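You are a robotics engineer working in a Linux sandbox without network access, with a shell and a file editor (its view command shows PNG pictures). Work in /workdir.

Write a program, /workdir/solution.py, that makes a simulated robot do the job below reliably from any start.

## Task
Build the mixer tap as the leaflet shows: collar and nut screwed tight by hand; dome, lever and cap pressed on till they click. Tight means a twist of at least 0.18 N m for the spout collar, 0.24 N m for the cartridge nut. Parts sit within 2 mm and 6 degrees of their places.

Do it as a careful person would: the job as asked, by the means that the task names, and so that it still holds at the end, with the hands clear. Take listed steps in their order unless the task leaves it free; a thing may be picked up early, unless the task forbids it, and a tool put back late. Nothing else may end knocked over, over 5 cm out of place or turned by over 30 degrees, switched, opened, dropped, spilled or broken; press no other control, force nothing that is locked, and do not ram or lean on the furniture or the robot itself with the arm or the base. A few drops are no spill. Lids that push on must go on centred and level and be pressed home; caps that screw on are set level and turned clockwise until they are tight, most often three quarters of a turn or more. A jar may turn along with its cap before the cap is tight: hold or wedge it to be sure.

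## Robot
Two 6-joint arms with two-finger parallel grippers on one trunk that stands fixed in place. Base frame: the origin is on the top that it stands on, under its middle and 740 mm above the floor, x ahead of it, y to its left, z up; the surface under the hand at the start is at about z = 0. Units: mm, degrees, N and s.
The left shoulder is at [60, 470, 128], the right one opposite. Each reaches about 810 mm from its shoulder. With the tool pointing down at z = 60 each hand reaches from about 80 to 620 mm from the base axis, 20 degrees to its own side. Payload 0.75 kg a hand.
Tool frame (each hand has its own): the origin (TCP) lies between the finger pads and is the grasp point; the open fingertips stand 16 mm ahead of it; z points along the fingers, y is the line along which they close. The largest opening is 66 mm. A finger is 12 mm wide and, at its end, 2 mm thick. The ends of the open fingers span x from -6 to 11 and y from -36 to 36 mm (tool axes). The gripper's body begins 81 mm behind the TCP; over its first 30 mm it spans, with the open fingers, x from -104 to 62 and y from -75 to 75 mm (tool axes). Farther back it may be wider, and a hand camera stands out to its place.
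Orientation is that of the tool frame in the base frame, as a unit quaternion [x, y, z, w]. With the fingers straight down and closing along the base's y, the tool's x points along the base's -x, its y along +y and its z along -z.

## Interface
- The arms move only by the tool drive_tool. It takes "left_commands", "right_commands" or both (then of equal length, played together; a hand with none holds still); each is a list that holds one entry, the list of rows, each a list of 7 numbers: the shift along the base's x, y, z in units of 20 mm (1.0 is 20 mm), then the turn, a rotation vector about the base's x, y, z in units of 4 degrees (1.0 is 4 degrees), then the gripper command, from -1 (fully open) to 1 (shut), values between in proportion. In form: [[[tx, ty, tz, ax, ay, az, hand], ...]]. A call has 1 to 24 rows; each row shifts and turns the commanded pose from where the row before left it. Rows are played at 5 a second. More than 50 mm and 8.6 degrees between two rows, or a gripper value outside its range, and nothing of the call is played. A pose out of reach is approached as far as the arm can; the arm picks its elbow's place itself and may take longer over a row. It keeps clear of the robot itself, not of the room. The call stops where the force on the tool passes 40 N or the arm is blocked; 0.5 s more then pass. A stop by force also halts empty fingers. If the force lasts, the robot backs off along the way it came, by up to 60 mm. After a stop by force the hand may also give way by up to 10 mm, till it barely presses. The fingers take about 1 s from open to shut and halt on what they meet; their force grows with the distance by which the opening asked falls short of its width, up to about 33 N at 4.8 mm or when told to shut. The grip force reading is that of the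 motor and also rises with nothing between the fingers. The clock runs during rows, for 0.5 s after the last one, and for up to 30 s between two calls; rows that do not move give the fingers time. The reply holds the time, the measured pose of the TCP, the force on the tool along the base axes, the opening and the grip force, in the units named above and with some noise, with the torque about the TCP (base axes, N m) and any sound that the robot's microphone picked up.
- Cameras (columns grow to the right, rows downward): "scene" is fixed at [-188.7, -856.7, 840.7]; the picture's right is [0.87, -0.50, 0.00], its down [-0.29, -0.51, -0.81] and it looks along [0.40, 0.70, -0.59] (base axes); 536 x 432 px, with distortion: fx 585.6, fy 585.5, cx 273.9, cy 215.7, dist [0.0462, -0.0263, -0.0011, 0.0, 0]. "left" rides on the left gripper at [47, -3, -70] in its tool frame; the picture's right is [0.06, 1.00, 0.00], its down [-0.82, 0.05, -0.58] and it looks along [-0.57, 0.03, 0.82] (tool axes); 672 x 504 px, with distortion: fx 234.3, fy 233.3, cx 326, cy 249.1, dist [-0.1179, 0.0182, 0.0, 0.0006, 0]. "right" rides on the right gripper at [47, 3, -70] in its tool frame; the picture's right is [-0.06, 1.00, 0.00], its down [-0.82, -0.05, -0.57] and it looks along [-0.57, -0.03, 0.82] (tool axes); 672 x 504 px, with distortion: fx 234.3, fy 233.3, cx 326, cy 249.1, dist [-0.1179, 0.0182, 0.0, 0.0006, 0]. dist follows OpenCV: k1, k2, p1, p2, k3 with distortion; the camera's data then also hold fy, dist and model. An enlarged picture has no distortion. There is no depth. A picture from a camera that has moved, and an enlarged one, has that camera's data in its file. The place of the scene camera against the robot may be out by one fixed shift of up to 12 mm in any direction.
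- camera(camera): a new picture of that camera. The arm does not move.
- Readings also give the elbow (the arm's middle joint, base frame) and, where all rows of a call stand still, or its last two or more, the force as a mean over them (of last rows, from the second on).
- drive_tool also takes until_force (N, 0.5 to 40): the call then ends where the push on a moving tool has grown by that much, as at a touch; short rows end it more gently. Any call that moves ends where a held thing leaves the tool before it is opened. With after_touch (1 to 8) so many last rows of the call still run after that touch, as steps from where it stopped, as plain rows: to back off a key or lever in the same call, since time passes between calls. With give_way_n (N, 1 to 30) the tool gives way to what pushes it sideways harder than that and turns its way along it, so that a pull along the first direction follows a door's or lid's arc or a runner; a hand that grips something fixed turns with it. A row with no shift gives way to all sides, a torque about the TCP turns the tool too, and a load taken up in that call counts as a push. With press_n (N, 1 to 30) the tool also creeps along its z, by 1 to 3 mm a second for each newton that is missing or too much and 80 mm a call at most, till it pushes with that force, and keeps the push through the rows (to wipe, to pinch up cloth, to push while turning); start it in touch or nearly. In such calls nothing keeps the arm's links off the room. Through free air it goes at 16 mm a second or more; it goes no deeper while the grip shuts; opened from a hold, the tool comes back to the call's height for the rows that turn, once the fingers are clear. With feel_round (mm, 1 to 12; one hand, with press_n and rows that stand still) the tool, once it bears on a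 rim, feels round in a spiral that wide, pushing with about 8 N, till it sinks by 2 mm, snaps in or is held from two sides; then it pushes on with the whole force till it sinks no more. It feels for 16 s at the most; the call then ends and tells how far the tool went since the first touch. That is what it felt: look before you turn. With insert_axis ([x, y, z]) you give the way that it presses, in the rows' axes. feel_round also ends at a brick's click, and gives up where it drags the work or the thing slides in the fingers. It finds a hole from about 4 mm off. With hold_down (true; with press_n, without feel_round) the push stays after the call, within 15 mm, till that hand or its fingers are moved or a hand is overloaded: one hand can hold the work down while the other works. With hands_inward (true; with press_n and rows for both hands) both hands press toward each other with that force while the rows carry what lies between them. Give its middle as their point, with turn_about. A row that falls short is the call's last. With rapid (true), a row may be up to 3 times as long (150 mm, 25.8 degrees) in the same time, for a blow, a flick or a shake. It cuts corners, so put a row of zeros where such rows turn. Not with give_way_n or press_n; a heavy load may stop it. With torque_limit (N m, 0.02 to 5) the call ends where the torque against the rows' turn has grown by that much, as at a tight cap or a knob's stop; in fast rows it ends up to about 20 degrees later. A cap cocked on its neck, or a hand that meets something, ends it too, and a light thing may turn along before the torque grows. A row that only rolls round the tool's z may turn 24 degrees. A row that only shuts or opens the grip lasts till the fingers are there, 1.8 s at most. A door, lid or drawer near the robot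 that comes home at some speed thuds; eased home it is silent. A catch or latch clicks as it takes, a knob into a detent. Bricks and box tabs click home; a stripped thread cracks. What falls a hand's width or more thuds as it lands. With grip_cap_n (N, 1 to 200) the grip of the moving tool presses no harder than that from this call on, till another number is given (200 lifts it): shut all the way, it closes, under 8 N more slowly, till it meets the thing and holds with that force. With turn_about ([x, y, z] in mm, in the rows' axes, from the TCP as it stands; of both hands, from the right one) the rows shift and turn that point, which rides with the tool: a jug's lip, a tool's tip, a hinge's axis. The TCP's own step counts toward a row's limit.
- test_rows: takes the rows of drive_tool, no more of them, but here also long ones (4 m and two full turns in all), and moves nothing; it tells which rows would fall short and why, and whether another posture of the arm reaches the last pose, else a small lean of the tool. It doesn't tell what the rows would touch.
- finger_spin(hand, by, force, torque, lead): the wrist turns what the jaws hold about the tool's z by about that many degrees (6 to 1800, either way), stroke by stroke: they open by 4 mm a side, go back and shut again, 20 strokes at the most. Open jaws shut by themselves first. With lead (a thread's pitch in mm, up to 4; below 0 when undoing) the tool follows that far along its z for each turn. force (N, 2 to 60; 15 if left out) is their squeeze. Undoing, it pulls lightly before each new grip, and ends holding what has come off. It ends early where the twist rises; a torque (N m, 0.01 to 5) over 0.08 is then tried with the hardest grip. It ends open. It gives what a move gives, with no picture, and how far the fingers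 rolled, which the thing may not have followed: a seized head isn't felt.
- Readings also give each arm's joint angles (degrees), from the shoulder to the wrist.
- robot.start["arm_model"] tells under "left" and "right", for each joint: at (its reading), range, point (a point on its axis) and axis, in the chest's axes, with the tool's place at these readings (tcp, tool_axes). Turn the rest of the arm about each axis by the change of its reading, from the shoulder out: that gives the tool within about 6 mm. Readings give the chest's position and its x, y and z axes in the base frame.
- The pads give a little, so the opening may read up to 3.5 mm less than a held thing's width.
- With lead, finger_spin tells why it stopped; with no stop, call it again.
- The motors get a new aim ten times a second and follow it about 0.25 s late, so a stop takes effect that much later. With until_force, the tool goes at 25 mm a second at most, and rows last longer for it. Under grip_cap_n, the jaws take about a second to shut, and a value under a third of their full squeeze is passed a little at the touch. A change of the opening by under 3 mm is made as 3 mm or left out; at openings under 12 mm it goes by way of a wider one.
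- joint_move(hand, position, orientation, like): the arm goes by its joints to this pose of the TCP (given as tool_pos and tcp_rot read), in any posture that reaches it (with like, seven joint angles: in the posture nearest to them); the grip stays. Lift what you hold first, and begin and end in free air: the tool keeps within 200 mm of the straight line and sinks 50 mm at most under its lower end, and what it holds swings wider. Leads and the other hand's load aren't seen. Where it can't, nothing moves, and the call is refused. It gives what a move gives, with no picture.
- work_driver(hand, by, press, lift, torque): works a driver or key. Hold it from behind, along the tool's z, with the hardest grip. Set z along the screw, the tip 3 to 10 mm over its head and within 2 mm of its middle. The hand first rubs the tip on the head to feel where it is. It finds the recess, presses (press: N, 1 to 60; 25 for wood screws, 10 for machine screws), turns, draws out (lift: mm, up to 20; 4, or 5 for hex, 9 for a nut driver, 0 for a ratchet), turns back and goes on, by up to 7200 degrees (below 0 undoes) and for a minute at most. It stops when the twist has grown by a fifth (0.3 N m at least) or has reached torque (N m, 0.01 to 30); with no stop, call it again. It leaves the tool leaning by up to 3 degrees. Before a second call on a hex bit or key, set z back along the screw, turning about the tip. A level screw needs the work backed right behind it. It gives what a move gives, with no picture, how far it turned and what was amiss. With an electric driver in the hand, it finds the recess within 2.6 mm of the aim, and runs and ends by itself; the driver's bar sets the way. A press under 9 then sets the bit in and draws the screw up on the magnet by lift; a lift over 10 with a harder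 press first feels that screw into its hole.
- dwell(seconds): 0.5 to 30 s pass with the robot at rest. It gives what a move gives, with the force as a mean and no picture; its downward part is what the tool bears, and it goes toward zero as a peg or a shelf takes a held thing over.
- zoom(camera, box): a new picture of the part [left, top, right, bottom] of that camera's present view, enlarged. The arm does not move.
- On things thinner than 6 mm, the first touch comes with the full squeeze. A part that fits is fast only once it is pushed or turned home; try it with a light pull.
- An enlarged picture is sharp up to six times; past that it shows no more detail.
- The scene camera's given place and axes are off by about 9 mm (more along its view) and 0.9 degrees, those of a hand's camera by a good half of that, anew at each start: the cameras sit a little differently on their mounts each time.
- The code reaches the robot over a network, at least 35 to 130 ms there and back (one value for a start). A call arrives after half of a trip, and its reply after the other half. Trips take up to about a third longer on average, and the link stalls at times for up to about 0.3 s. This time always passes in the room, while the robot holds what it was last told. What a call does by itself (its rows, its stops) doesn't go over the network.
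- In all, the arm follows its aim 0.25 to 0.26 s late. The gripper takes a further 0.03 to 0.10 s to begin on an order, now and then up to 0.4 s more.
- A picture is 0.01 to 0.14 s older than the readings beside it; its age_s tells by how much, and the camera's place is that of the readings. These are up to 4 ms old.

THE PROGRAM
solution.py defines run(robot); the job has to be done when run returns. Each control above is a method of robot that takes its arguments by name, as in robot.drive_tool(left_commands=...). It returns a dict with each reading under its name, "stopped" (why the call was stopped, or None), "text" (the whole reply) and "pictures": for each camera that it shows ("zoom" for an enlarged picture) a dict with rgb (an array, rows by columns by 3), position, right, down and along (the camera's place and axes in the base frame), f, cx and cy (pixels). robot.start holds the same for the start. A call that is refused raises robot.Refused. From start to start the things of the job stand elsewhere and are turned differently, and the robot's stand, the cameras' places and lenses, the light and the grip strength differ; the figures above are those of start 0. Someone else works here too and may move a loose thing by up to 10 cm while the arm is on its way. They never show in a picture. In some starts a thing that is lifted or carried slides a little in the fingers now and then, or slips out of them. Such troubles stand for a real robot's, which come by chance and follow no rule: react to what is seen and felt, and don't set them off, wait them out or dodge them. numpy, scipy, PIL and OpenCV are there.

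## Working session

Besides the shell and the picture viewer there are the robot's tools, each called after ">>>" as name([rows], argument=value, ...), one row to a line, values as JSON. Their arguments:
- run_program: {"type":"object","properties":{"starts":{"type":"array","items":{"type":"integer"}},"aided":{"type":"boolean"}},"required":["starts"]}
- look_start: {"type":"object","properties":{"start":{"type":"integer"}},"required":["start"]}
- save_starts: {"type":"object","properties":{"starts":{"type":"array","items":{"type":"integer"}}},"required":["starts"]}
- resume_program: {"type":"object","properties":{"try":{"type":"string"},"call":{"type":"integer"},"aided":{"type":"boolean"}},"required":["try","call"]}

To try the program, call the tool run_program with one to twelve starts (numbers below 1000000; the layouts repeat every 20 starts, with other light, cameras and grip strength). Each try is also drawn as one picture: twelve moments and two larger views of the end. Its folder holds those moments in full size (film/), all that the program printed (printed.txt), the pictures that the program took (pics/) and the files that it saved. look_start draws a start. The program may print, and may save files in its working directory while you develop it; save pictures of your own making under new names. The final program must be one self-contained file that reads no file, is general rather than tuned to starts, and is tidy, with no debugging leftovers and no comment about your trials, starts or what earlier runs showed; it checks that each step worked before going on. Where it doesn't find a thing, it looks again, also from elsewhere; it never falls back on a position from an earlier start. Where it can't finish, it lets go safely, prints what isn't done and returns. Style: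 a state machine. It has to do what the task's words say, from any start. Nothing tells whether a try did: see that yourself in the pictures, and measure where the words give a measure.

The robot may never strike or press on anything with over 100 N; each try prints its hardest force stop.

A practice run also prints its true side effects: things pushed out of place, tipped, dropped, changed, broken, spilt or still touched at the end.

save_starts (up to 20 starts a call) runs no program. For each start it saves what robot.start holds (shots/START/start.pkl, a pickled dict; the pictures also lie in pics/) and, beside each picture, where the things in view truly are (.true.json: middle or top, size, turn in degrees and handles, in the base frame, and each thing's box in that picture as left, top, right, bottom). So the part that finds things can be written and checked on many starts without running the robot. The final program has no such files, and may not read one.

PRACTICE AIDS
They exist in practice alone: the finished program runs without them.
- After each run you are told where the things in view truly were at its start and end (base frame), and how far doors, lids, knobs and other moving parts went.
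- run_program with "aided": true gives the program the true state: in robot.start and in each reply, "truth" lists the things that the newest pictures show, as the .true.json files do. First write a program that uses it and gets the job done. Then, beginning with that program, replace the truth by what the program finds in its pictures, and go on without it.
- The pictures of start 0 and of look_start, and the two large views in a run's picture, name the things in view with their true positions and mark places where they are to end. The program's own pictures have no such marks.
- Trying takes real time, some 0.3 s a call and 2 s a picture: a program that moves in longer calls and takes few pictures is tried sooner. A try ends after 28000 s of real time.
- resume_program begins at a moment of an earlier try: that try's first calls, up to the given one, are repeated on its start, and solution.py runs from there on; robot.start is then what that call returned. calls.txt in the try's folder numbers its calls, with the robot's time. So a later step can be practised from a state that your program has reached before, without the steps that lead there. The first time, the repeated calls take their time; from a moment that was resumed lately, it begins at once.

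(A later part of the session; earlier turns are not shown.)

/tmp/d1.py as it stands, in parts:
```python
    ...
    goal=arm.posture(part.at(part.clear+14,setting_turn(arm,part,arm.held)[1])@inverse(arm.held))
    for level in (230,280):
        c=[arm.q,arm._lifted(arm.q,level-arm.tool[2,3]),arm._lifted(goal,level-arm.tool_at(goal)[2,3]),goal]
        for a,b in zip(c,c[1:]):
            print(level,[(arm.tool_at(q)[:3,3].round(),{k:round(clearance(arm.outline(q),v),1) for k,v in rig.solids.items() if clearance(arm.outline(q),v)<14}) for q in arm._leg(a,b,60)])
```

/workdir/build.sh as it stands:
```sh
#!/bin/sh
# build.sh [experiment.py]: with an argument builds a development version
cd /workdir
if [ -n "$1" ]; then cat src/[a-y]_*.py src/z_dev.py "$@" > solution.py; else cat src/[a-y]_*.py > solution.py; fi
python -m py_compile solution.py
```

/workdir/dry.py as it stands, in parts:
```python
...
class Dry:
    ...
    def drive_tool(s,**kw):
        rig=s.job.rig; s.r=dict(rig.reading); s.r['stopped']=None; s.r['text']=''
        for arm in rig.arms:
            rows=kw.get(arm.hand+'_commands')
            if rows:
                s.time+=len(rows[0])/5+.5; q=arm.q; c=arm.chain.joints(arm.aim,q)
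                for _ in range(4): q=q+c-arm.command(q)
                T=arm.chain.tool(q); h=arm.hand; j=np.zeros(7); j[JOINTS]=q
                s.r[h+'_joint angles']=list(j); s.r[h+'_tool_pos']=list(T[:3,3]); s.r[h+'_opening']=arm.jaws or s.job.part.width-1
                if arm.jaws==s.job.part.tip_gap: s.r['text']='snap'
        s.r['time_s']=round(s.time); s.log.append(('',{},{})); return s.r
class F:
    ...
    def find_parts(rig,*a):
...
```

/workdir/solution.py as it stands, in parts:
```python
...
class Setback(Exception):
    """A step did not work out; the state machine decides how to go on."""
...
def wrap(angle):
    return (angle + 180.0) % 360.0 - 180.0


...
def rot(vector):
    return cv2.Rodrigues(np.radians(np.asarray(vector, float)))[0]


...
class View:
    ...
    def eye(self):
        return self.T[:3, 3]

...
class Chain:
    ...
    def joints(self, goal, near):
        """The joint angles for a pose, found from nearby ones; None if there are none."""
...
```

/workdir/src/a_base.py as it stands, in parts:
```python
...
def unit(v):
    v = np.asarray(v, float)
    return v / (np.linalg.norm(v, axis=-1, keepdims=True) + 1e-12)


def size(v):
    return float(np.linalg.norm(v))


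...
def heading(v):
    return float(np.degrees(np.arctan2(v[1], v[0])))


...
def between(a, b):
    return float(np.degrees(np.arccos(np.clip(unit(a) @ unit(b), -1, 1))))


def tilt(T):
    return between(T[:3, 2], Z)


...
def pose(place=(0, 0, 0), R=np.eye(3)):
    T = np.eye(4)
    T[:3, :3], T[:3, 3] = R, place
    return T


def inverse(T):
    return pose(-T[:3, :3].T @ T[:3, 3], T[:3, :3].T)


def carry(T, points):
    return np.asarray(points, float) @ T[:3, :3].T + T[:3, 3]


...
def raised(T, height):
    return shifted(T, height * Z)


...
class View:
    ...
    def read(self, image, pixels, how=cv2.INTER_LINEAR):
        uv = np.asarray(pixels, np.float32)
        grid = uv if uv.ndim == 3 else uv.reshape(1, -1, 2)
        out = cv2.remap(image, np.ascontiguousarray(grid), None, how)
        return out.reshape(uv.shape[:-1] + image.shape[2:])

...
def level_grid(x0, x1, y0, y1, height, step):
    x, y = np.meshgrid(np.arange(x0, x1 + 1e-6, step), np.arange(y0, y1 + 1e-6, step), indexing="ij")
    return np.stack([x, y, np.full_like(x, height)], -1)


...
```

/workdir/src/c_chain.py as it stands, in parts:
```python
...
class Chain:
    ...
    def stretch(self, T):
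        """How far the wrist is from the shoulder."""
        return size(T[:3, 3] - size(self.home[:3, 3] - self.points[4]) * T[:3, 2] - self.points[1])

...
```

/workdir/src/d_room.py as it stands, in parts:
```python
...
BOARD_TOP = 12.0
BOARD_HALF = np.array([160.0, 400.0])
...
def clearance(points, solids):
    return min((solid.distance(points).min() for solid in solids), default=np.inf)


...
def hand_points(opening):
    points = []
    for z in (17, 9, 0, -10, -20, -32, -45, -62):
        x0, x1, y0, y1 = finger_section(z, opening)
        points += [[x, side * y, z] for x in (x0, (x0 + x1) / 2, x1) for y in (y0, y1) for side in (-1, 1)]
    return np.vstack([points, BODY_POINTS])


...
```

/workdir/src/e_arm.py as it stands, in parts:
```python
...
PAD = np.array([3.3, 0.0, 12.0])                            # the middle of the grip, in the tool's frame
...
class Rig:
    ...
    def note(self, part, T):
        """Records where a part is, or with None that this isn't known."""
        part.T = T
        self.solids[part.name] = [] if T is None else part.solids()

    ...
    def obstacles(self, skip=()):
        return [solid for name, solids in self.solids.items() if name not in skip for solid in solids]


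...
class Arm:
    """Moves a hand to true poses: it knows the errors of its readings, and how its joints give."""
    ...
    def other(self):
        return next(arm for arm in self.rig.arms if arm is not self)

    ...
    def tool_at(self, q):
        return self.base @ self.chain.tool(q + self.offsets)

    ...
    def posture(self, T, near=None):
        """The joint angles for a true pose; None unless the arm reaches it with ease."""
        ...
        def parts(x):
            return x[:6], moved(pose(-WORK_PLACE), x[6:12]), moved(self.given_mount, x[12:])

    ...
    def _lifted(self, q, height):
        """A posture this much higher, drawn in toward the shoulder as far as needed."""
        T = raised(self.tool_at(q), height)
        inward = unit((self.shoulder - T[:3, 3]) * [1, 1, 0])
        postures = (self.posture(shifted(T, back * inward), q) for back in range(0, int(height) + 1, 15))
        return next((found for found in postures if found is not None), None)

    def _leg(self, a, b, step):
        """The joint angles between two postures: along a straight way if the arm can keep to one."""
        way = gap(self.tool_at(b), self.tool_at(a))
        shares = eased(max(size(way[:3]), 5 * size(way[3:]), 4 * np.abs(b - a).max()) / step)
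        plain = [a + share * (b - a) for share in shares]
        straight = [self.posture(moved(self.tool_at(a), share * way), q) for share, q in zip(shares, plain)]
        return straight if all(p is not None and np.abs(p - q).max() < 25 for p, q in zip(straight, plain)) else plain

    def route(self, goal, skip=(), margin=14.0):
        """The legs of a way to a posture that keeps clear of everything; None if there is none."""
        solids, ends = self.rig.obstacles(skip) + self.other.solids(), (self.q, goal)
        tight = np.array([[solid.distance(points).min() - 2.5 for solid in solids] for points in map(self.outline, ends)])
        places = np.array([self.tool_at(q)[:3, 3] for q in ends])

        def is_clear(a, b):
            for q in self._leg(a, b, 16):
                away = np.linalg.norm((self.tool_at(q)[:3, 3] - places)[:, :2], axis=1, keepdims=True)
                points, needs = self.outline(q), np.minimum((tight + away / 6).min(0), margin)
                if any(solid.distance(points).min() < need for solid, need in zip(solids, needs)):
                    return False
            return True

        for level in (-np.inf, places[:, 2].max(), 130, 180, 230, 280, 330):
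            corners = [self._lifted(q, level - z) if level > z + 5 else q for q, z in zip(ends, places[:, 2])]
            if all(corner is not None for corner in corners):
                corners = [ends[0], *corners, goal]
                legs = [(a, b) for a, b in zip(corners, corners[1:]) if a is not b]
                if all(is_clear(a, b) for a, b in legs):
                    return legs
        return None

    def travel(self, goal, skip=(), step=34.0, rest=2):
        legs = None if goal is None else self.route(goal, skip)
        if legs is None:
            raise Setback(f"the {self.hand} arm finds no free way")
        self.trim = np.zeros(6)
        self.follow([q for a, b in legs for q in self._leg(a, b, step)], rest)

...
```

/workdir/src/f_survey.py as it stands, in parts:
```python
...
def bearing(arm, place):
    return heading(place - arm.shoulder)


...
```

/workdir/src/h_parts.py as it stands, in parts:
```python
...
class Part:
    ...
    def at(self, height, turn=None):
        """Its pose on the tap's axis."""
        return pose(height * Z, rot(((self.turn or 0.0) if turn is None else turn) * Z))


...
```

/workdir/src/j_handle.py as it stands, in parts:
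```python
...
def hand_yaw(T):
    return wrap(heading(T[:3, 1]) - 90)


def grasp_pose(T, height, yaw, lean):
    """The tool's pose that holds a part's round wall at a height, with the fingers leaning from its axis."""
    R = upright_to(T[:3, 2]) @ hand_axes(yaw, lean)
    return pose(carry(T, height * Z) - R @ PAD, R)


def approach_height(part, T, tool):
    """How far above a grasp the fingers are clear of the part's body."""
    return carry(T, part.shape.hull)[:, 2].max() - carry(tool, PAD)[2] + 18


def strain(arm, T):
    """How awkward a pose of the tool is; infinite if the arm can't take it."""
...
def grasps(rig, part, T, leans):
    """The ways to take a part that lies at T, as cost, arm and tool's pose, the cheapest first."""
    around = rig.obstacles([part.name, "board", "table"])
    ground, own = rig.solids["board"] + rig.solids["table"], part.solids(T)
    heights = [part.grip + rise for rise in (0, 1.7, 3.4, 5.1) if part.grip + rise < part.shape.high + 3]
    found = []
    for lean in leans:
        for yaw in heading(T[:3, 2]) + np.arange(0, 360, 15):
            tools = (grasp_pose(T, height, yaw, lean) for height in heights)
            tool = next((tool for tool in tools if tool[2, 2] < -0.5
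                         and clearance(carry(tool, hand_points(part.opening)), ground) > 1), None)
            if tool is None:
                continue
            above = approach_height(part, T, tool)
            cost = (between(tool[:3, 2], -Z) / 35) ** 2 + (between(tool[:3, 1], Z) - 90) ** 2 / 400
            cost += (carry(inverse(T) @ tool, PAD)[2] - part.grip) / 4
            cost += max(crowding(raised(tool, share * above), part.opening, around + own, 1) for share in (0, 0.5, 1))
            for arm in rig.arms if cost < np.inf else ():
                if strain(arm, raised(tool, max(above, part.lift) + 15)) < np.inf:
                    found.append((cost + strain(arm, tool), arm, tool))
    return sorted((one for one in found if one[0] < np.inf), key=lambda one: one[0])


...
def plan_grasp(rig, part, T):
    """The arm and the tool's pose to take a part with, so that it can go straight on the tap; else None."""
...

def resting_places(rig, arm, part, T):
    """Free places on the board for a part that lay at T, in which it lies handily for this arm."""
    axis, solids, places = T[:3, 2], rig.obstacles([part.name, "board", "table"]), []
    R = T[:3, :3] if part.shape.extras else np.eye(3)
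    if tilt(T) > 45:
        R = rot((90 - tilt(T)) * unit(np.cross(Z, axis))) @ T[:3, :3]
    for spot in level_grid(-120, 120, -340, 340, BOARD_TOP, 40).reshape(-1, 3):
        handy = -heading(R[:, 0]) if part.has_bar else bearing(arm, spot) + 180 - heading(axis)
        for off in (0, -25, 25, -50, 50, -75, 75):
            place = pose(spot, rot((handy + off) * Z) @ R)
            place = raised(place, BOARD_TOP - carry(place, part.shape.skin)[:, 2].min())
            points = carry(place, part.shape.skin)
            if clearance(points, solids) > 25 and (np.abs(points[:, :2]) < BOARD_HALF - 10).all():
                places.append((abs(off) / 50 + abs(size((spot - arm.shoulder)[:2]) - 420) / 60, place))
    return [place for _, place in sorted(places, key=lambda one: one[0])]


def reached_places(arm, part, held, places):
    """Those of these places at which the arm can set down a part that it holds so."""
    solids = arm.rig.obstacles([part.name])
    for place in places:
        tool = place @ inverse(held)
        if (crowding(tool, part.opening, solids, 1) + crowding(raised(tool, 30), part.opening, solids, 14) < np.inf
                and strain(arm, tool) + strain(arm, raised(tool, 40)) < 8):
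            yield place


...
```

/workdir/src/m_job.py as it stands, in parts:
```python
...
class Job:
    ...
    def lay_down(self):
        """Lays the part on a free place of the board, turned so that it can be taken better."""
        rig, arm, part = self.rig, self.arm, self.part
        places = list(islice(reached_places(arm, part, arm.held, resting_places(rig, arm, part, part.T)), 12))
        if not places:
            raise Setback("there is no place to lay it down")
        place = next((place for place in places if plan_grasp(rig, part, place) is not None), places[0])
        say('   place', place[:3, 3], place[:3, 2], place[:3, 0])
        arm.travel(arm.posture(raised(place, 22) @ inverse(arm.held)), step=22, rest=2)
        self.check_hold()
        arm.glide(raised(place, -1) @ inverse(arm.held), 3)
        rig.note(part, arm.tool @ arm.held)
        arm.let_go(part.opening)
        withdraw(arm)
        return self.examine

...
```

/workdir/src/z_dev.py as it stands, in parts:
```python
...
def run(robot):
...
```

```bash
cd /workdir && python - <<'EOF'
s=open('src/j_handle.py').read()
s=s.replace('''    heights = [part.grip + rise for rise in (0, 1.7, 3.4, 5.1) if part.grip + rise < part.shape.high + 3]
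''','''    rises = [rise for rise in (0, 1.7, 3.4, 5.1) if part.grip + rise < part.shape.high + 3]
''')
s=s.replace('''            tools = (grasp_pose(T, height, yaw, lean) for height in heights)
            tool = next((tool for tool in tools if tool[2, 2] < -0.5
                         and clearance(carry(tool, hand_points(part.opening)), ground) > 1), None)
            if tool is None:
                continue
            above = approach_height(part, T, tool)
            cost = (between(tool[:3, 2], -Z) / 35) ** 2 + (between(tool[:3, 1], Z) - 90) ** 2 / 400
            cost += (carry(inverse(T) @ tool, PAD)[2] - part.grip) / 4
''','''            tool = grasp_pose(T, part.grip, yaw, lean)
            points = carry(tool, hand_points(part.opening))
            rise = next((rise for rise in rises if clearance(points + rise * Z, ground) > 1.5), None)
            if rise is None or tool[2, 2] > -0.5:
                continue
            tool = raised(tool, rise)
            above = approach_height(part, T, tool)
            cost = (between(tool[:3, 2], -Z) / 35) ** 2 + (between(tool[:3, 1], Z) - 90) ** 2 / 400 + rise / 4
''')
open('src/j_handle.py','w').write(s)
s=open('/tmp/d1.py').read()
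s=s.replace("for level in (230,280):","for level in (0,):").replace("c=[arm.q,arm._lifted(arm.q,level-arm.tool[2,3]),arm._lifted(goal,level-arm.tool_at(goal)[2,3]),goal]","c=[arm.q,arm._lifted(arm.q,arm.tool_at(goal)[2,3]-arm.tool[2,3]),goal]; print(goal,arm.chain.stretch(arm.chain.tool(goal)))").replace("arm._leg(a,b,60)","arm._leg(a,b,25)")
open('/tmp/d1.py','w').write(s)
EOF
export OMP_NUM_THREADS=1 OPENBLAS_NUM_THREADS=1; (timeout 570 python dry.py 8 > /tmp/a.txt 2>&1 &) ; DBG=/tmp/d1.py python dry.py 4 2>&1 | sed 's/np.float64//g; s/array//g' | cut -c1-720; sleep 100; uniq /tmp/a.txt
```

```text
[142.24  11.05  11.43] 1.837262422625091
[54.54 17.34 69.94  2.64 63.38  2.2 ] 528.0173206278216
0 [(([140.,   9.,  56.]), {'upper slide ring': (12.5), 'collar': (11.9)}), (([138.,   8.,  65.]), {'column': (13.2), 'collar': (9.6)}), (([135.,   5.,  80.]), {'collar': (12.8), 'nut': (11.6)}), (([132.,   2.,  99.]), {}), (([128.,  -2., 121.]), {}), (([124.,  -6., 145.]), {}), (([120., -10., 168.]), {}), (([116., -14., 190.]), {}), (([113., -18., 209.]), {}), (([111., -20., 224.]), {}), (([109., -22., 233.]), {}), (([109., -22., 236.]), {})]
0 [(([104., -22., 236.]), {}), (([ 92., -19., 236.]), {}), (([ 75., -16., 236.]), {}), (([ 53., -12., 236.]), {}), (([ 32.,  -9., 236.]), {}), (([ 14.,  -5., 236.]), {}), (([  2.,  -3., 236.]), {}), (([ -2.,  -3., 236.]), {})]
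The tap is built.
8 540s cpu76 views10 lowe l-15/20 c0.5 spou l-60/26 c0.5 uppe l0/20 c0.6 coll l-166/11 c0.1 half58 cart l-86/46 cinf LAY[-80. 140.] cart l74/35 c2.4 nut r13/19 c0.7 half58 dome r30/23 c0.1 leve r33/23 c1.0 cap r-15/25 c0.2
```

```bash
cd /workdir && python - <<'EOF'
s=open('src/j_handle.py').read()
a=s.index("def resting_places("); b=s.index("def reached_places(")
s=s[:a]+'''def resting_places(rig, arm, part, T):
    """Free places on the board for a part that lay at T, in which it lies handily for this arm."""
    axis, solids, places = T[:3, 2], rig.obstacles([part.name, "board", "table"]), []
    R, lying = T[:3, :3] if part.shape.extras else np.eye(3), tilt(T) > 45
    if lying:
        R = rot((90 - tilt(T)) * unit(np.cross(Z, axis))) @ T[:3, :3]
    for spot in level_grid(-120, 80, -320, 320, BOARD_TOP, 40).reshape(-1, 3):
        handy = bearing(arm, spot) + 180 - heading(axis) if lying else -heading(R[:, 0])
        for rank, off in enumerate((70, -70, 45, -45, 95, -95) if lying else (0, 25, -25, 50, -50)):
            place = pose(spot, rot((handy + off) * Z) @ R)
            place = raised(place, BOARD_TOP - carry(place, part.shape.skin)[:, 2].min())
            points = carry(place, part.shape.skin)
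            room = min(clearance(points, solids), 25 + (BOARD_HALF - np.abs(points[:, :2])).min())
            if room > 35:
                places.append((rank / 6 + abs(size(spot - arm.shoulder) - 420) / 80 + 60 / room, place))
    return [place for _, place in sorted(places, key=lambda one: one[0])]


'''+s[b:]
open('src/j_handle.py','w').write(s)
s=open('src/e_arm.py').read()
s=s.replace('''    def travel(self, goal, skip=(), step=34.0, rest=2):
        legs = None if goal is None else self.route(goal, skip)
''','''    def travel(self, goal, step=34.0, rest=2):
        legs = None if goal is None else self.route(goal) or self.route(goal, 6.0)
''')
s=s.replace("def route(self, goal, skip=(), margin=14.0):","def route(self, goal, margin=14.0):").replace("solids, ends = self.rig.obstacles(skip) + self.other.solids()","solids, ends = self.rig.obstacles() + self.other.solids()")
open('src/e_arm.py','w').write(s)
EOF
export OMP_NUM_THREADS=1 OPENBLAS_NUM_THREADS=1; (timeout 560 python dry.py 5 7 8 17 1 > /tmp/a.txt 2>&1 &) ; timeout 560 python dry.py 4 6 9 10 13 15 > /tmp/b.txt 2>&1; grep -hv "is built" /tmp/a.txt /tmp/b.txt | uniq | sed 's/.*half58 cart/cart/' | cut -c1-200
```

```text
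cart r2/14 cinf LAY[-120. -160.] cart r-83/45 c2.9 nut r39/21 c0.0 half58 dome r52/13 c0.1 leve r40/18 c0.2 cap r45/15 c0.3
cart r11/47 cinf LAY[-120. -160.] cart r-77/40 c3.0 nut r12/21 c0.5 half58 dome r14/11 c0.1 leve r33/23 c0.8 cap r-15/25 c0.1
cartridge, grasp: the left arm can't reach along its way
cartridge, bring: the left arm finds no free way
cartridge, give_up: there is no place to lay it down
Not done: cartridge, nut, dome, lever, cap
cart l-86/46 cinf LAY[-40. 200.] cart l-156/35 c2.4 c2.4 c2.4 c2.4 c2.4 c2.4 c2.4 c2.4 c2.4
cart r-5/34 cinf LAY[-120. -160.] cart r-83/40 c3.3 nut r39/16 c0.2 half58 dome r44/13 c0.1 leve r36/18 c0.2 cap r30/15 c0.2
cart l-74/31 c0.9 nut r53/26 c0.2 half58 dome r35/18 c0.6 leve r37/23 c1.1 cap r90/25 c0.3
cart r57/23 c0.7 nut r59/21 c0.6 half58 dome r33/28 c0.0 leve r31/23 c1.0 cap r90/25 c0.2
cart r56/22 c0.8 nut r41/26 c0.2 half58 dome r38/18 c0.5 leve r34/23 c1.1 cap r-15/25 c0.2
cart r8/16 c2.3 nut r32/26 c0.1 half58 dome r-1/18 c0.4 leve r27/23 c1.0 cap r-15/25 c0.1
cart r56/22 c0.9 nut r33/26 c0.2 half58 dome r22/28^2 c0.0 leve r33/23 c1.3 cap r-15/25 c0.3
cart r57/23 c0.7 nut r74/21 c0.6 half58 dome r35/18 c0.4 leve r34/23 c0.9 cap r90/25 c0.2
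cart r3/29 c0.5 nut r11/21 c0.7 half58 dome r28/23 c0.1 leve r26/23 c1.3 cap r-15/25 c0.2
```

```bash
cd /workdir && cat > /tmp/d2.py <<'EOF'
find_parts(rig)
for p in rig.parts[:4]: p.mounted=p.done=True; rig.note(p,p.at(p.seat))
part=rig.parts[4]; arm=rig.arms[0]
for place in resting_places(rig,arm,part,part.T)[:14]:
    pl=plan_grasp(rig,part,place)
    if pl: a,t=pl; print(place[:3,3],round(heading(place[:3,2])),a.hand,round(hand_yaw(t)),round(between(t[:3,2],-Z)),a.posture(t).round(),a.posture(raised(t,30)).round(),round(strain(a,t),1))
print(arm.chain.limits.T)
EOF
export OMP_NUM_THREADS=1 OPENBLAS_NUM_THREADS=1; DBG=/tmp/d2.py python dry.py 8 2>&1 | cut -c1-200
```

```text
[ 40.   280.    29.25] -140 left -140 35 [ 57.  19. 111. -41.  62. -62.] [ 57.  16. 109. -39.  66. -66.] 0.9
[  0.   240.    29.25] -148 left -148 35 [ 66.  18. 113. -41.  62. -61.] [ 66.  14. 112. -39.  66. -65.] 0.9
[ 40.   320.    29.25] -135 left -135 35 [ 53.  17. 115. -41.  62. -60.] [ 53.  13. 113. -39.  66. -64.] 0.9
[-40.   200.    29.25] 64 left 64 35 [ 19.  17. 114.  40.  62.  56.] [ 19.  14. 112.  39.  66.  60.] 0.8
[  0.   240.    29.25] 72 left 72 35 [ 11.  18. 113.  40.  62.  57.] [ 11.  14. 112.  39.  66.  60.] 0.8
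[ 40.   280.    29.25] -165 left -165 35 [ 55.   8. 129. -52.  44. -73.] [ 55.   3. 127. -48.  48. -80.] 1.5
[  0.   280.    29.25] -143 left -143 35 [ 62.  15. 118. -41.  61. -59.] [ 63.  11. 116. -39.  66. -63.] 0.9
[ 80.   320.    29.25] -133 left -133 35 [ 48.  21. 107. -40.  63. -64.] [ 48.  18. 105. -39.  67. -68.] 1.0
[ 40.   240.    29.25] -145 left -145 35 [ 60.  22. 106. -40.  63. -65.] [ 60.  19. 104. -39.  67. -68.] 1.0
[  0.   200.    29.25] 68 left 68 35 [ 17.  21. 108.  40.  63.  59.] [ 17.  18. 106.  39.  66.  63.] 0.9
[  0.   240.    29.25] -173 left -173 35 [ 64.   6. 131. -53.  44. -72.] [ 64.   2. 129. -48.  48. -79.] 1.5
[-40.   200.    29.25] -156 left -156 35 [ 74.  17. 114. -41.  62. -61.] [ 74.  14. 112. -39.  66. -65.] 0.9
[-80.   160.    29.25] 56 left 56 35 [ 27.  18. 113.  40.  62.  57.] [ 27.  14. 111.  39.  66.  61.] 0.8
[ 40.   240.    29.25] 75 left 75 35 [ 10.  22. 106.  40.  63.  60.] [ 10.  19. 104.  39.  67.  64.] 0.9
[[-175. -104.    2. -175. -105. -175.]
 [ 175.   70.  178.  175.  126.  175.]]
```

```bash
cd /workdir && cat > /tmp/d2.py <<'EOF'
find_parts(rig)
for p in rig.parts[:4]: p.mounted=p.done=True; rig.note(p,p.at(p.seat))
_gl=Arm.glide
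def gl(self,goal,*a,**k):
    try: _gl(self,goal,*a,**k)
    except Setback: print('FAIL',self.q,self.tool[:3,3],goal[:3,3],self.posture(goal),self.posture(goal,self.q)); traceback.print_stack(limit=3); raise KeyboardInterrupt
Arm.glide=gl
job.run(job.choose)
EOF
export OMP_NUM_THREADS=1 OPENBLAS_NUM_THREADS=1; DBG=/tmp/d2.py python dry.py -v 8 2>&1 | grep -v " miss" | cut -c1-200 | grep -B12 -A8 FAIL
```

```text
(no output)
```

```bash
cd /workdir && export OMP_NUM_THREADS=1 OPENBLAS_NUM_THREADS=1; sed -i 's/^for p in rig.parts\[:4\].*//' /tmp/d2.py; DBG=/tmp/d2.py python dry.py -v 8 2>&1 | grep -v " miss" | cut -c1-200 > /tmp/a.txt; grep -B12 -A8 FAIL /tmp/a.txt || tail -n 12 /tmp/a.txt
```

```text
   refit cartridge 0.6 100 [0. 0. 0. 0. 0. 0.]
STATE bring cartridge left call 106 t 218 real 39
   setting inf -90
STATE lay_down cartridge left call 106 t 218 real 39
   place [-40.   200.    29.25] [-0.92 -0.4  -0.  ] [-0.4   0.91  0.11]
   refit cartridge 0.6 100 [0. 0. 0. 0. 0. 0.]
STATE examine cartridge left call 112 t 240 real 44
   examined 0.6 100 [0. 0. 0. 0. 0. 0.]
STATE grasp cartridge left call 114 t 246 real 45
   plan left yaw -156 lean 35 pad [-0.  0. 60.]
   refit cartridge 0.6 100 [0. 0. 0. 0. 0. 0.]
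   at part [ 0.01  0.03 -0.17  0.03  0.02 -0.  ] [-4.2  1.5 -1.6]
FAIL [  73.98   17.44  113.79  319.01 -185.44 -420.68] [-240.17  283.84  319.43] [-240.17  283.84  339.43] None None
Traceback (most recent call last):
  File "<string>", line 5, in gl
  File "/workdir/src/e_arm.py", line 222, in glide
    self.follow(self.postures(moved(start, share * way) for share in shares), **how)
                ~~~~~~~~~~~~~^^^^^^^^^^^^^^^^^^^^^^^^^^^^^^^^^^^^^^^^^^^^^^^
  File "/workdir/src/e_arm.py", line 214, in postures
    raise Setback(f"the {self.hand} arm can't reach along its way")
Setback: the left arm can't reach along its way
```

```bash
cd /workdir && python - <<'EOF'
s=open('dry.py').read()
s=s.replace("c=arm.chain.joints(arm.aim,q)\n","c=arm.chain.joints(arm.aim,q); c=wrap(c+[0,0,0,180,-2*c[4],180] if c[4]<0 else c)\n")
open('dry.py','w').write(s)
s=open('src/m_job.py').read()
s=s.replace('''        if not places:
            raise Setback("there is no place to lay it down")
        place = next((place for place in places if plan_grasp(rig, part, place) is not None), places[0])''','''        place = next((place for place in places if plan_grasp(rig, part, place) is not None), (places + [part.T])[0])''')
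open('src/m_job.py','w').write(s)
EOF
export OMP_NUM_THREADS=1 OPENBLAS_NUM_THREADS=1; timeout 500 python dry.py 8 | cut -c1-250; echo "" > exp/full.py; ./build.sh exp/full.py; wc -l solution.py
```

```text
The tap is built.
8 551s cpu83 views10 lowe l-15/20 c0.5 spou l-60/26 c0.5 uppe l0/20 c0.6 coll l-166/11 c0.1 half58 cart l-86/46 cinf LAY[-40. 200.] cart l-156/35 c2.4 nut r13/19 c0.7 half58 dome r30/23 c0.1 leve r33/23 c1.0 cap r-15/25 c0.2
2152 solution.py
```

>>> run_program(starts=[0,3,4,5,7,8,11,17], aided=true)

```text
start 0: the program ran to its end; ended at 487 s after 245 calls; force stops 0; side effects: none; picture: runs/029_start0/film.png
truly, at the start (base frame, mm): slide ring middle [470.0, 255.0, 27.0], turned 180.0 degrees; tap spout middle [416.0, 155.0, 52.0], turned -90.0 degrees; slide ring middle [380.0, 255.0, 27.0], turned 180.0 degrees; tap cartridge middle [479.0, -133.0, 54.0], turned 5.0 degrees; spout collar middle [261.0, 224.0, 19.0], turned 115.0 degrees; cartridge nut middle [420.0, -175.0, 23.0], turned -90.0 degrees; dome cover middle [488.0, -208.0, 22.0], turned -101.0 degrees; tap lever middle [447.0, -275.0, 32.0], turned -90.0 degrees; lever cap middle [330.0, -265.0, 26.0], turned -90.0 degrees; tap body middle [370.0, -15.0, 87.0], turned -90.0 degrees; tap parts board middle [370.0, -15.0, 31.0], turned -90.0 degrees; mixer tap leaflet middle [672.0, -90.0, 133.0], turned -93.0 degrees
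truly, at the end (base frame, mm): slide ring middle [469.0, 255.0, 27.0], turned -179.0 degrees; tap spout middle [416.0, 155.0, 52.0], turned -90.0 degrees; slide ring middle [380.0, 255.0, 27.0], turned 180.0 degrees; tap cartridge middle [479.0, -133.0, 54.0], turned 5.0 degrees; spout collar middle [261.0, 224.0, 19.0], turned 115.0 degrees; cartridge nut middle [420.0, -175.0, 23.0], turned -90.0 degrees; dome cover middle [488.0, -208.0, 22.0], turned -101.0 degrees; tap lever middle [447.0, -275.0, 32.0], turned -90.0 degrees; lever cap middle [330.0, -265.0, 26.0], turned -90.0 degrees; tap body middle [368.0, -12.0, 87.0], turned -90.0 degrees; tap parts board middle [370.0, -15.0, 31.0], turned -90.0 degrees; orange t-shirt middle [672.0, -434.0, 44.0], its own corners (two of the hem, then the upper outer ends) [[680.0, -527.0, 3.0], [654.0, -423.0, 2.0], [801.0, -514.0, 12.0], [613.0, -502.0, 1.0]], the middle of its top edge [704.0, -323.0, 5.0], 12% lying open
lower slide ring, insert: it does not go down
lower slide ring, insert: it does not go down
lower slide ring, insert: it has caught at the rim
lower slide ring, insert: it does not go down
lower slide ring, insert: it does not go down
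lower slide ring, insert: it has caught at the rim
lower slide ring, insert: it has caught at the rim
lower slide ring, insert: it does not go down
lower slide ring, insert: it does not go down
lower slide ring, insert: it has caught at the rim
Not done: lower slide ring, spout, upper slide ring, collar, cartridge, nut, dome, lever, cap

start 3: the program ran to its end; ended at 545 s after 283 calls; force stops 0; side effects: none; picture: runs/029_start3/film.png
truly, at the start (base frame, mm): slide ring middle [470.0, 205.0, 27.0], turned 180.0 degrees; tap spout middle [416.0, 105.0, 52.0], turned -90.0 degrees; slide ring middle [380.0, 205.0, 27.0], turned 180.0 degrees; tap cartridge middle [516.0, -16.0, 54.0], turned 54.0 degrees; spout collar middle [260.0, 177.0, 19.0], turned -70.0 degrees; cartridge nut middle [420.0, -225.0, 23.0], turned -90.0 degrees; dome cover middle [535.0, -211.0, 21.0], turned 164.0 degrees; tap lever middle [447.0, -325.0, 32.0], turned -90.0 degrees; lever cap middle [330.0, -315.0, 26.0], turned -90.0 degrees; tap body middle [370.0, -65.0, 87.0], turned -90.0 degrees; tap parts board middle [370.0, -65.0, 31.0], turned -90.0 degrees; mixer tap leaflet middle [680.0, -92.0, 133.0], turned -91.0 degrees
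truly, at the end (base frame, mm): slide ring middle [470.0, 206.0, 27.0], turned 179.0 degrees; tap spout middle [416.0, 105.0, 52.0], turned -90.0 degrees; slide ring middle [380.0, 205.0, 27.0], turned 180.0 degrees; tap cartridge middle [516.0, -16.0, 54.0], turned 54.0 degrees; spout collar middle [260.0, 177.0, 19.0], turned -70.0 degrees; cartridge nut middle [420.0, -225.0, 23.0], turned -90.0 degrees; dome cover middle [535.0, -211.0, 21.0], turned 164.0 degrees; tap lever middle [447.0, -325.0, 32.0], turned -90.0 degrees; lever cap middle [330.0, -315.0, 26.0], turned -90.0 degrees; tap parts board middle [370.0, -65.0, 31.0], turned -90.0 degrees; tap body middle [375.0, -30.0, 87.0], turned -88.0 degrees; orange t-shirt middle [672.0, -484.0, 44.0], its own corners (two of the hem, then the upper outer ends) [[680.0, -577.0, 3.0], [654.0, -473.0, 2.0], [801.0, -564.0, 12.0], [613.0, -552.0, 1.0]], the middle of its top edge [704.0, -373.0, 5.0], 12% lying open
lower slide ring, insert: it does not go down
lower slide ring, insert: it does not go down
lower slide ring, insert: it does not go down
lower slide ring, insert: it has caught at the rim
lower slide ring, insert: it does not go down
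lower slide ring, insert: it has caught at the rim
lower slide ring, insert: it does not go down
lower slide ring, insert: it does not go down
lower slide ring, insert: it has caught at the rim
lower slide ring, insert: it does not go down
Not done: lower slide ring, spout, upper slide ring, collar, cartridge, nut, dome, lever, cap

start 4: the program ran to its end; ended at 543 s after 265 calls; force stops 0; side effects: mixer body is still touched; mixer ring0 is still touched; picture: runs/029_start4/film.png
truly, at the start (base frame, mm): slide ring middle [470.0, 255.0, 27.0], turned 180.0 degrees; tap spout middle [416.0, 155.0, 52.0], turned -90.0 degrees; slide ring middle [380.0, 255.0, 27.0], turned 180.0 degrees; tap cartridge middle [340.0, -175.0, 56.0], turned -90.0 degrees; spout collar middle [195.0, 209.0, 15.0], turned -99.0 degrees; cartridge nut middle [420.0, -175.0, 23.0], turned -90.0 degrees; dome cover middle [512.0, -4.0, 22.0], turned 78.0 degrees; tap lever middle [447.0, -275.0, 32.0], turned -90.0 degrees; lever cap middle [330.0, -265.0, 26.0], turned -90.0 degrees; tap body middle [370.0, -15.0, 87.0], turned -90.0 degrees; tap parts board middle [370.0, -15.0, 31.0], turned -90.0 degrees; mixer tap leaflet middle [658.0, 11.0, 133.0], turned -89.0 degrees
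truly, at the end (base frame, mm): slide ring middle [369.0, -13.0, 97.0], turned 135.0 degrees; tap spout middle [416.0, 155.0, 52.0], turned -90.0 degrees; tap cartridge middle [340.0, -175.0, 56.0], turned -90.0 degrees; spout collar middle [195.0, 209.0, 14.0], turned -99.0 degrees; cartridge nut middle [420.0, -175.0, 23.0], turned -90.0 degrees; dome cover middle [512.0, -4.0, 22.0], turned 78.0 degrees; tap lever middle [447.0, -275.0, 32.0], turned -90.0 degrees; lever cap middle [330.0, -265.0, 26.0], turned -90.0 degrees; tap body middle [368.0, -13.0, 87.0], turned -90.0 degrees; tap parts board middle [370.0, -15.0, 31.0], turned -90.0 degrees; mixer tap leaflet middle [658.0, 11.0, 133.0], turned -89.0 degrees; orange t-shirt middle [672.0, -434.0, 44.0], its own corners (two of the hem, then the upper outer ends) [[680.0, -527.0, 3.0], [654.0, -423.0, 2.0], [801.0, -514.0, 12.0], [613.0, -502.0, 1.0]], the middle of its top edge [704.0, -323.0, 5.0], 12% lying open
lower slide ring, insert: it does not go down
lower slide ring, insert: it does not go down
lower slide ring, insert: it does not go down
lower slide ring, insert: it does not go down
lower slide ring, insert: it does not go down
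lower slide ring, insert: it does not go down
lower slide ring, insert: it does not go down
lower slide ring, insert: it does not go down
lower slide ring, insert: it has caught at the rim
lower slide ring, insert: it does not go down
lower slide ring, give_up: the left arm finds no free way
Not done: lower slide ring, spout, upper slide ring, collar, cartridge, nut, dome, lever, cap

start 5: the program ran to its end; ended at 539 s after 309 calls; force stops 0; side effects: none; picture: runs/029_start5/film.png
truly, at the start (base frame, mm): slide ring middle [470.0, 205.0, 27.0], turned 180.0 degrees; tap spout middle [416.0, 105.0, 52.0], turned -90.0 degrees; slide ring middle [380.0, 205.0, 27.0], turned 180.0 degrees; tap cartridge middle [596.0, -263.0, 17.0], turned 91.0 degrees; spout collar middle [170.0, 71.0, 7.0], turned -57.0 degrees; cartridge nut middle [510.0, -129.0, 23.0], turned -177.0 degrees; dome cover middle [399.0, -193.0, 22.0], turned -83.0 degrees; tap lever middle [447.0, -325.0, 32.0], turned -90.0 degrees; lever cap middle [330.0, -315.0, 26.0], turned -90.0 degrees; tap body middle [370.0, -65.0, 87.0], turned -90.0 degrees; tap parts board middle [370.0, -65.0, 31.0], turned -90.0 degrees; mixer tap leaflet middle [694.0, 30.0, 133.0], turned -96.0 degrees
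truly, at the end (base frame, mm): slide ring middle [477.0, 195.0, 24.0], turned -176.0 degrees; tap spout middle [416.0, 105.0, 52.0], turned -90.0 degrees; slide ring middle [380.0, 205.0, 27.0], turned 180.0 degrees; tap cartridge middle [596.0, -263.0, 17.0], turned 91.0 degrees; spout collar middle [170.0, 71.0, 7.0], turned -57.0 degrees; cartridge nut middle [510.0, -129.0, 23.0], turned -177.0 degrees; dome cover middle [399.0, -193.0, 22.0], turned -83.0 degrees; tap lever middle [447.0, -325.0, 32.0], turned -90.0 degrees; lever cap middle [330.0, -315.0, 26.0], turned -90.0 degrees; tap body middle [371.0, -63.0, 87.0], turned -90.0 degrees; tap parts board middle [370.0, -65.0, 31.0], turned -90.0 degrees; orange t-shirt middle [672.0, -484.0, 44.0], its own corners (two of the hem, then the upper outer ends) [[680.0, -577.0, 3.0], [654.0, -473.0, 2.0], [801.0, -564.0, 12.0], [613.0, -552.0, 1.0]], the middle of its top edge [704.0, -373.0, 5.0], 12% lying open
lower slide ring, insert: it has caught at the rim
lower slide ring, insert: it has caught at the rim
lower slide ring, insert: it has caught at the rim
lower slide ring, insert: it has caught at the rim
lower slide ring, insert: it does not go down
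lower slide ring, insert: it does not go down
lower slide ring, insert: it has caught at the rim
lower slide ring, insert: it has caught at the rim
lower slide ring, insert: it has caught at the rim
lower slide ring, insert: it has caught at the rim
Not done: lower slide ring, spout, upper slide ring, collar, cartridge, nut, dome, lever, cap

start 7: the program ran to its end; ended at 620 s after 258 calls; force stops 0; side effects: none; picture: runs/029_start7/film.png
truly, at the start (base frame, mm): slide ring middle [470.0, 255.0, 27.0], turned 180.0 degrees; tap spout middle [416.0, 155.0, 52.0], turned -90.0 degrees; slide ring middle [380.0, 255.0, 27.0], turned 180.0 degrees; tap cartridge middle [585.0, -49.0, 35.0], turned 137.0 degrees; spout collar middle [212.0, 221.0, 19.0], turned 177.0 degrees; cartridge nut middle [391.0, -165.0, 23.0], turned 39.0 degrees; dome cover middle [535.0, -162.0, 21.0], turned -111.0 degrees; tap lever middle [447.0, -275.0, 32.0], turned -90.0 degrees; lever cap middle [330.0, -265.0, 26.0], turned -90.0 degrees; tap body middle [370.0, -15.0, 87.0], turned -90.0 degrees; tap parts board middle [370.0, -15.0, 31.0], turned -90.0 degrees; mixer tap leaflet middle [693.0, -27.0, 133.0], turned -89.0 degrees
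truly, at the end (base frame, mm): slide ring middle [372.0, -19.0, 159.0], turned 140.0 degrees; tap spout middle [416.0, 155.0, 52.0], turned -90.0 degrees; slide ring middle [380.0, 255.0, 27.0], turned 180.0 degrees; tap cartridge middle [585.0, -49.0, 35.0], turned 137.0 degrees; spout collar middle [212.0, 221.0, 19.0], turned 177.0 degrees; cartridge nut middle [391.0, -165.0, 23.0], turned 39.0 degrees; dome cover middle [536.0, -162.0, 20.0], turned -111.0 degrees; tap lever middle [447.0, -275.0, 32.0], turned -90.0 degrees; lever cap middle [330.0, -265.0, 26.0], turned -90.0 degrees; tap body middle [371.0, -16.0, 87.0], turned -90.0 degrees; tap parts board middle [370.0, -15.0, 31.0], turned -90.0 degrees; orange t-shirt middle [672.0, -434.0, 44.0], its own corners (two of the hem, then the upper outer ends) [[680.0, -527.0, 3.0], [654.0, -423.0, 2.0], [801.0, -514.0, 12.0], [613.0, -502.0, 1.0]], the middle of its top edge [704.0, -323.0, 5.0], 12% lying open
lower slide ring, insert: it does not go down
lower slide ring, insert: it does not go down
lower slide ring, insert: it does not go down
lower slide ring, insert: it does not go down
lower slide ring, insert: it has caught at the rim
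lower slide ring, insert: it does not go down
lower slide ring, examine: this one is the collar
lower slide ring, examine: it is not where it was seen
lower slide ring, examine: this one is the collar
lower slide ring, examine: it is not where it was seen
Not done: lower slide ring, spout, upper slide ring, collar, cartridge, nut, dome, lever, cap

start 8: the program ran to its end; ended at 469 s after 240 calls; force stops 0; side effects: mixer ring0 is still touched; picture: runs/029_start8/film.png
truly, at the start (base frame, mm): slide ring middle [470.0, 255.0, 27.0], turned 180.0 degrees; tap spout middle [416.0, 155.0, 52.0], turned -90.0 degrees; slide ring middle [380.0, 255.0, 27.0], turned 180.0 degrees; tap cartridge middle [551.0, 23.0, 17.0], turned 5.0 degrees; spout collar middle [187.0, 201.0, 13.0], turned 60.0 degrees; cartridge nut middle [383.0, -160.0, 23.0], turned 69.0 degrees; dome cover middle [524.0, -124.0, 22.0], turned -78.0 degrees; tap lever middle [447.0, -275.0, 32.0], turned -90.0 degrees; lever cap middle [330.0, -265.0, 26.0], turned -90.0 degrees; tap body middle [370.0, -15.0, 87.0], turned -90.0 degrees; tap parts board middle [370.0, -15.0, 31.0], turned -90.0 degrees; mixer tap leaflet middle [690.0, -15.0, 133.0], turned -90.0 degrees
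truly, at the end (base frame, mm): slide ring middle [470.0, 256.0, 49.0], turned 178.0 degrees; tap spout middle [416.0, 155.0, 52.0], turned -90.0 degrees; slide ring middle [380.0, 255.0, 27.0], turned 180.0 degrees; tap cartridge middle [551.0, 23.0, 17.0], turned 5.0 degrees; spout collar middle [187.0, 201.0, 13.0], turned 60.0 degrees; cartridge nut middle [383.0, -160.0, 23.0], turned 69.0 degrees; dome cover middle [524.0, -124.0, 22.0], turned -78.0 degrees; tap lever middle [447.0, -275.0, 32.0], turned -90.0 degrees; lever cap middle [330.0, -265.0, 26.0], turned -90.0 degrees; tap parts board middle [370.0, -15.0, 31.0], turned -90.0 degrees; tap body middle [372.0, -16.0, 87.0], turned -90.0 degrees; mixer tap leaflet middle [690.0, -15.0, 133.0], turned -90.0 degrees; orange t-shirt middle [672.0, -434.0, 44.0], its own corners (two of the hem, then the upper outer ends) [[680.0, -527.0, 3.0], [654.0, -423.0, 2.0], [801.0, -514.0, 12.0], [613.0, -502.0, 1.0]], the middle of its top edge [704.0, -323.0, 5.0], 12% lying open
lower slide ring, insert: it does not go down
lower slide ring, insert: it does not go down
lower slide ring, insert: it does not go down
lower slide ring, insert: it has caught at the rim
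lower slide ring, insert: it has caught at the rim
lower slide ring, insert: it does not go down
lower slide ring, insert: it does not go down
lower slide ring, insert: it has caught at the rim
lower slide ring, insert: it has caught at the rim
lower slide ring, insert: it has caught at the rim
lower slide ring, give_up: the left arm can't reach along its way
Not done: lower slide ring, spout, upper slide ring, collar, cartridge, nut, dome, lever, cap

start 11: the program ran to its end; ended at 878 s after 519 calls; force stops 1, the hardest at 40 N; side effects: mixer spout is still touched; picture: runs/029_start11/film.png
truly, at the start (base frame, mm): slide ring middle [470.0, 255.0, 27.0], turned 180.0 degrees; tap spout middle [416.0, 155.0, 52.0], turned -90.0 degrees; slide ring middle [380.0, 255.0, 27.0], turned 180.0 degrees; tap cartridge middle [340.0, -175.0, 56.0], turned -90.0 degrees; spout collar middle [285.0, 258.0, 19.0], turned 78.0 degrees; cartridge nut middle [469.0, -146.0, 23.0], turned 95.0 degrees; dome cover middle [525.0, -44.0, 22.0], turned 72.0 degrees; tap lever middle [601.0, -277.0, 11.0], turned 104.0 degrees; lever cap middle [330.0, -265.0, 26.0], turned -90.0 degrees; tap body middle [370.0, -15.0, 87.0], turned -90.0 degrees; tap parts board middle [370.0, -15.0, 31.0], turned -90.0 degrees; mixer tap leaflet middle [687.0, -1.0, 133.0], turned -88.0 degrees
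truly, at the end (base frame, mm): slide ring middle [366.0, -11.0, 93.0], turned 179.0 degrees; tap spout middle [424.0, 153.0, 100.0], turned -103.0 degrees; slide ring middle [378.0, 255.0, 27.0], turned -180.0 degrees; tap cartridge middle [339.0, -175.0, 56.0], turned -90.0 degrees; spout collar middle [283.0, 258.0, 19.0], turned 78.0 degrees; cartridge nut middle [468.0, -145.0, 23.0], turned 95.0 degrees; dome cover middle [524.0, -43.0, 22.0], turned 72.0 degrees; tap lever middle [601.0, -277.0, 11.0], turned 104.0 degrees; lever cap middle [329.0, -265.0, 26.0], turned -90.0 degrees; tap body middle [366.0, -11.0, 87.0], turned -89.0 degrees; tap parts board middle [368.0, -15.0, 31.0], turned -90.0 degrees; mixer tap leaflet middle [687.0, -1.0, 133.0], turned -88.0 degrees; orange t-shirt middle [672.0, -434.0, 44.0], its own corners (two of the hem, then the upper outer ends) [[680.0, -527.0, 3.0], [654.0, -423.0, 2.0], [801.0, -514.0, 12.0], [613.0, -502.0, 1.0]], the middle of its top edge [704.0, -323.0, 5.0], 12% lying open
lower slide ring, insert: it does not go down
lower slide ring, insert: it does not go down
lower slide ring, insert: it does not go down
lower slide ring, insert: it has caught at the rim
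lower slide ring, insert: it does not go down
lower slide ring, insert: it has caught at the rim
spout, insert: it has caught at the rim
spout, lay_down: the left arm can't reach along its way
spout, insert: it has caught at the rim
spout, insert: it does not go down
spout, insert: it does not go down
spout, insert: it has caught at the rim
spout, insert: it has caught at the rim
spout, insert: it does not go down
spout, insert: it does not go down
spout, insert: it has caught at the rim
spout, give_up: the left arm stopped: stopped in row 14 (left hand): the force on the tool passed its limit at 40 N (the readings are from after the stop); the commanded pose is now the measured one
Not done: spout, upper slide ring, collar, cartridge, nut, dome, lever, cap

start 17: the program ran to its end; ended at 572 s after 285 calls; force stops 0; side effects: none; picture: runs/029_start17/film.png
truly, at the start (base frame, mm): slide ring middle [470.0, 205.0, 27.0], turned 180.0 degrees; tap spout middle [416.0, 105.0, 52.0], turned -90.0 degrees; slide ring middle [380.0, 205.0, 27.0], turned 180.0 degrees; tap cartridge middle [619.0, -202.0, 18.0], turned 85.0 degrees; spout collar middle [186.0, 125.0, 13.0], turned -111.0 degrees; cartridge nut middle [413.0, -270.0, 23.0], turned 174.0 degrees; dome cover middle [508.0, -120.0, 22.0], turned -14.0 degrees; tap lever middle [447.0, -325.0, 32.0], turned -90.0 degrees; lever cap middle [330.0, -315.0, 26.0], turned -90.0 degrees; tap body middle [370.0, -65.0, 87.0], turned -90.0 degrees; tap parts board middle [370.0, -65.0, 31.0], turned -90.0 degrees; mixer tap leaflet middle [683.0, 50.0, 133.0], turned -85.0 degrees
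truly, at the end (base frame, mm): slide ring middle [469.0, 205.0, 27.0], turned -178.0 degrees; tap spout middle [416.0, 104.0, 52.0], turned -90.0 degrees; slide ring middle [380.0, 204.0, 27.0], turned 180.0 degrees; tap cartridge middle [619.0, -202.0, 18.0], turned 85.0 degrees; spout collar middle [186.0, 125.0, 13.0], turned -112.0 degrees; cartridge nut middle [413.0, -271.0, 23.0], turned 174.0 degrees; dome cover middle [508.0, -121.0, 22.0], turned -14.0 degrees; tap lever middle [447.0, -326.0, 32.0], turned -90.0 degrees; lever cap middle [330.0, -315.0, 26.0], turned -90.0 degrees; tap body middle [373.0, -68.0, 87.0], turned -90.0 degrees; tap parts board middle [370.0, -65.0, 31.0], turned -90.0 degrees
lower slide ring, insert: it does not go down
lower slide ring, insert: it does not go down
lower slide ring, insert: it has caught at the rim
lower slide ring, insert: it has caught at the rim
lower slide ring, insert: it does not go down
lower slide ring, insert: it does not go down
lower slide ring, insert: it does not go down
lower slide ring, insert: it does not go down
lower slide ring, insert: it does not go down
lower slide ring, insert: it does not go down
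Not done: lower slide ring, spout, upper slide ring, collar, cartridge, nut, dome, lever, cap
```

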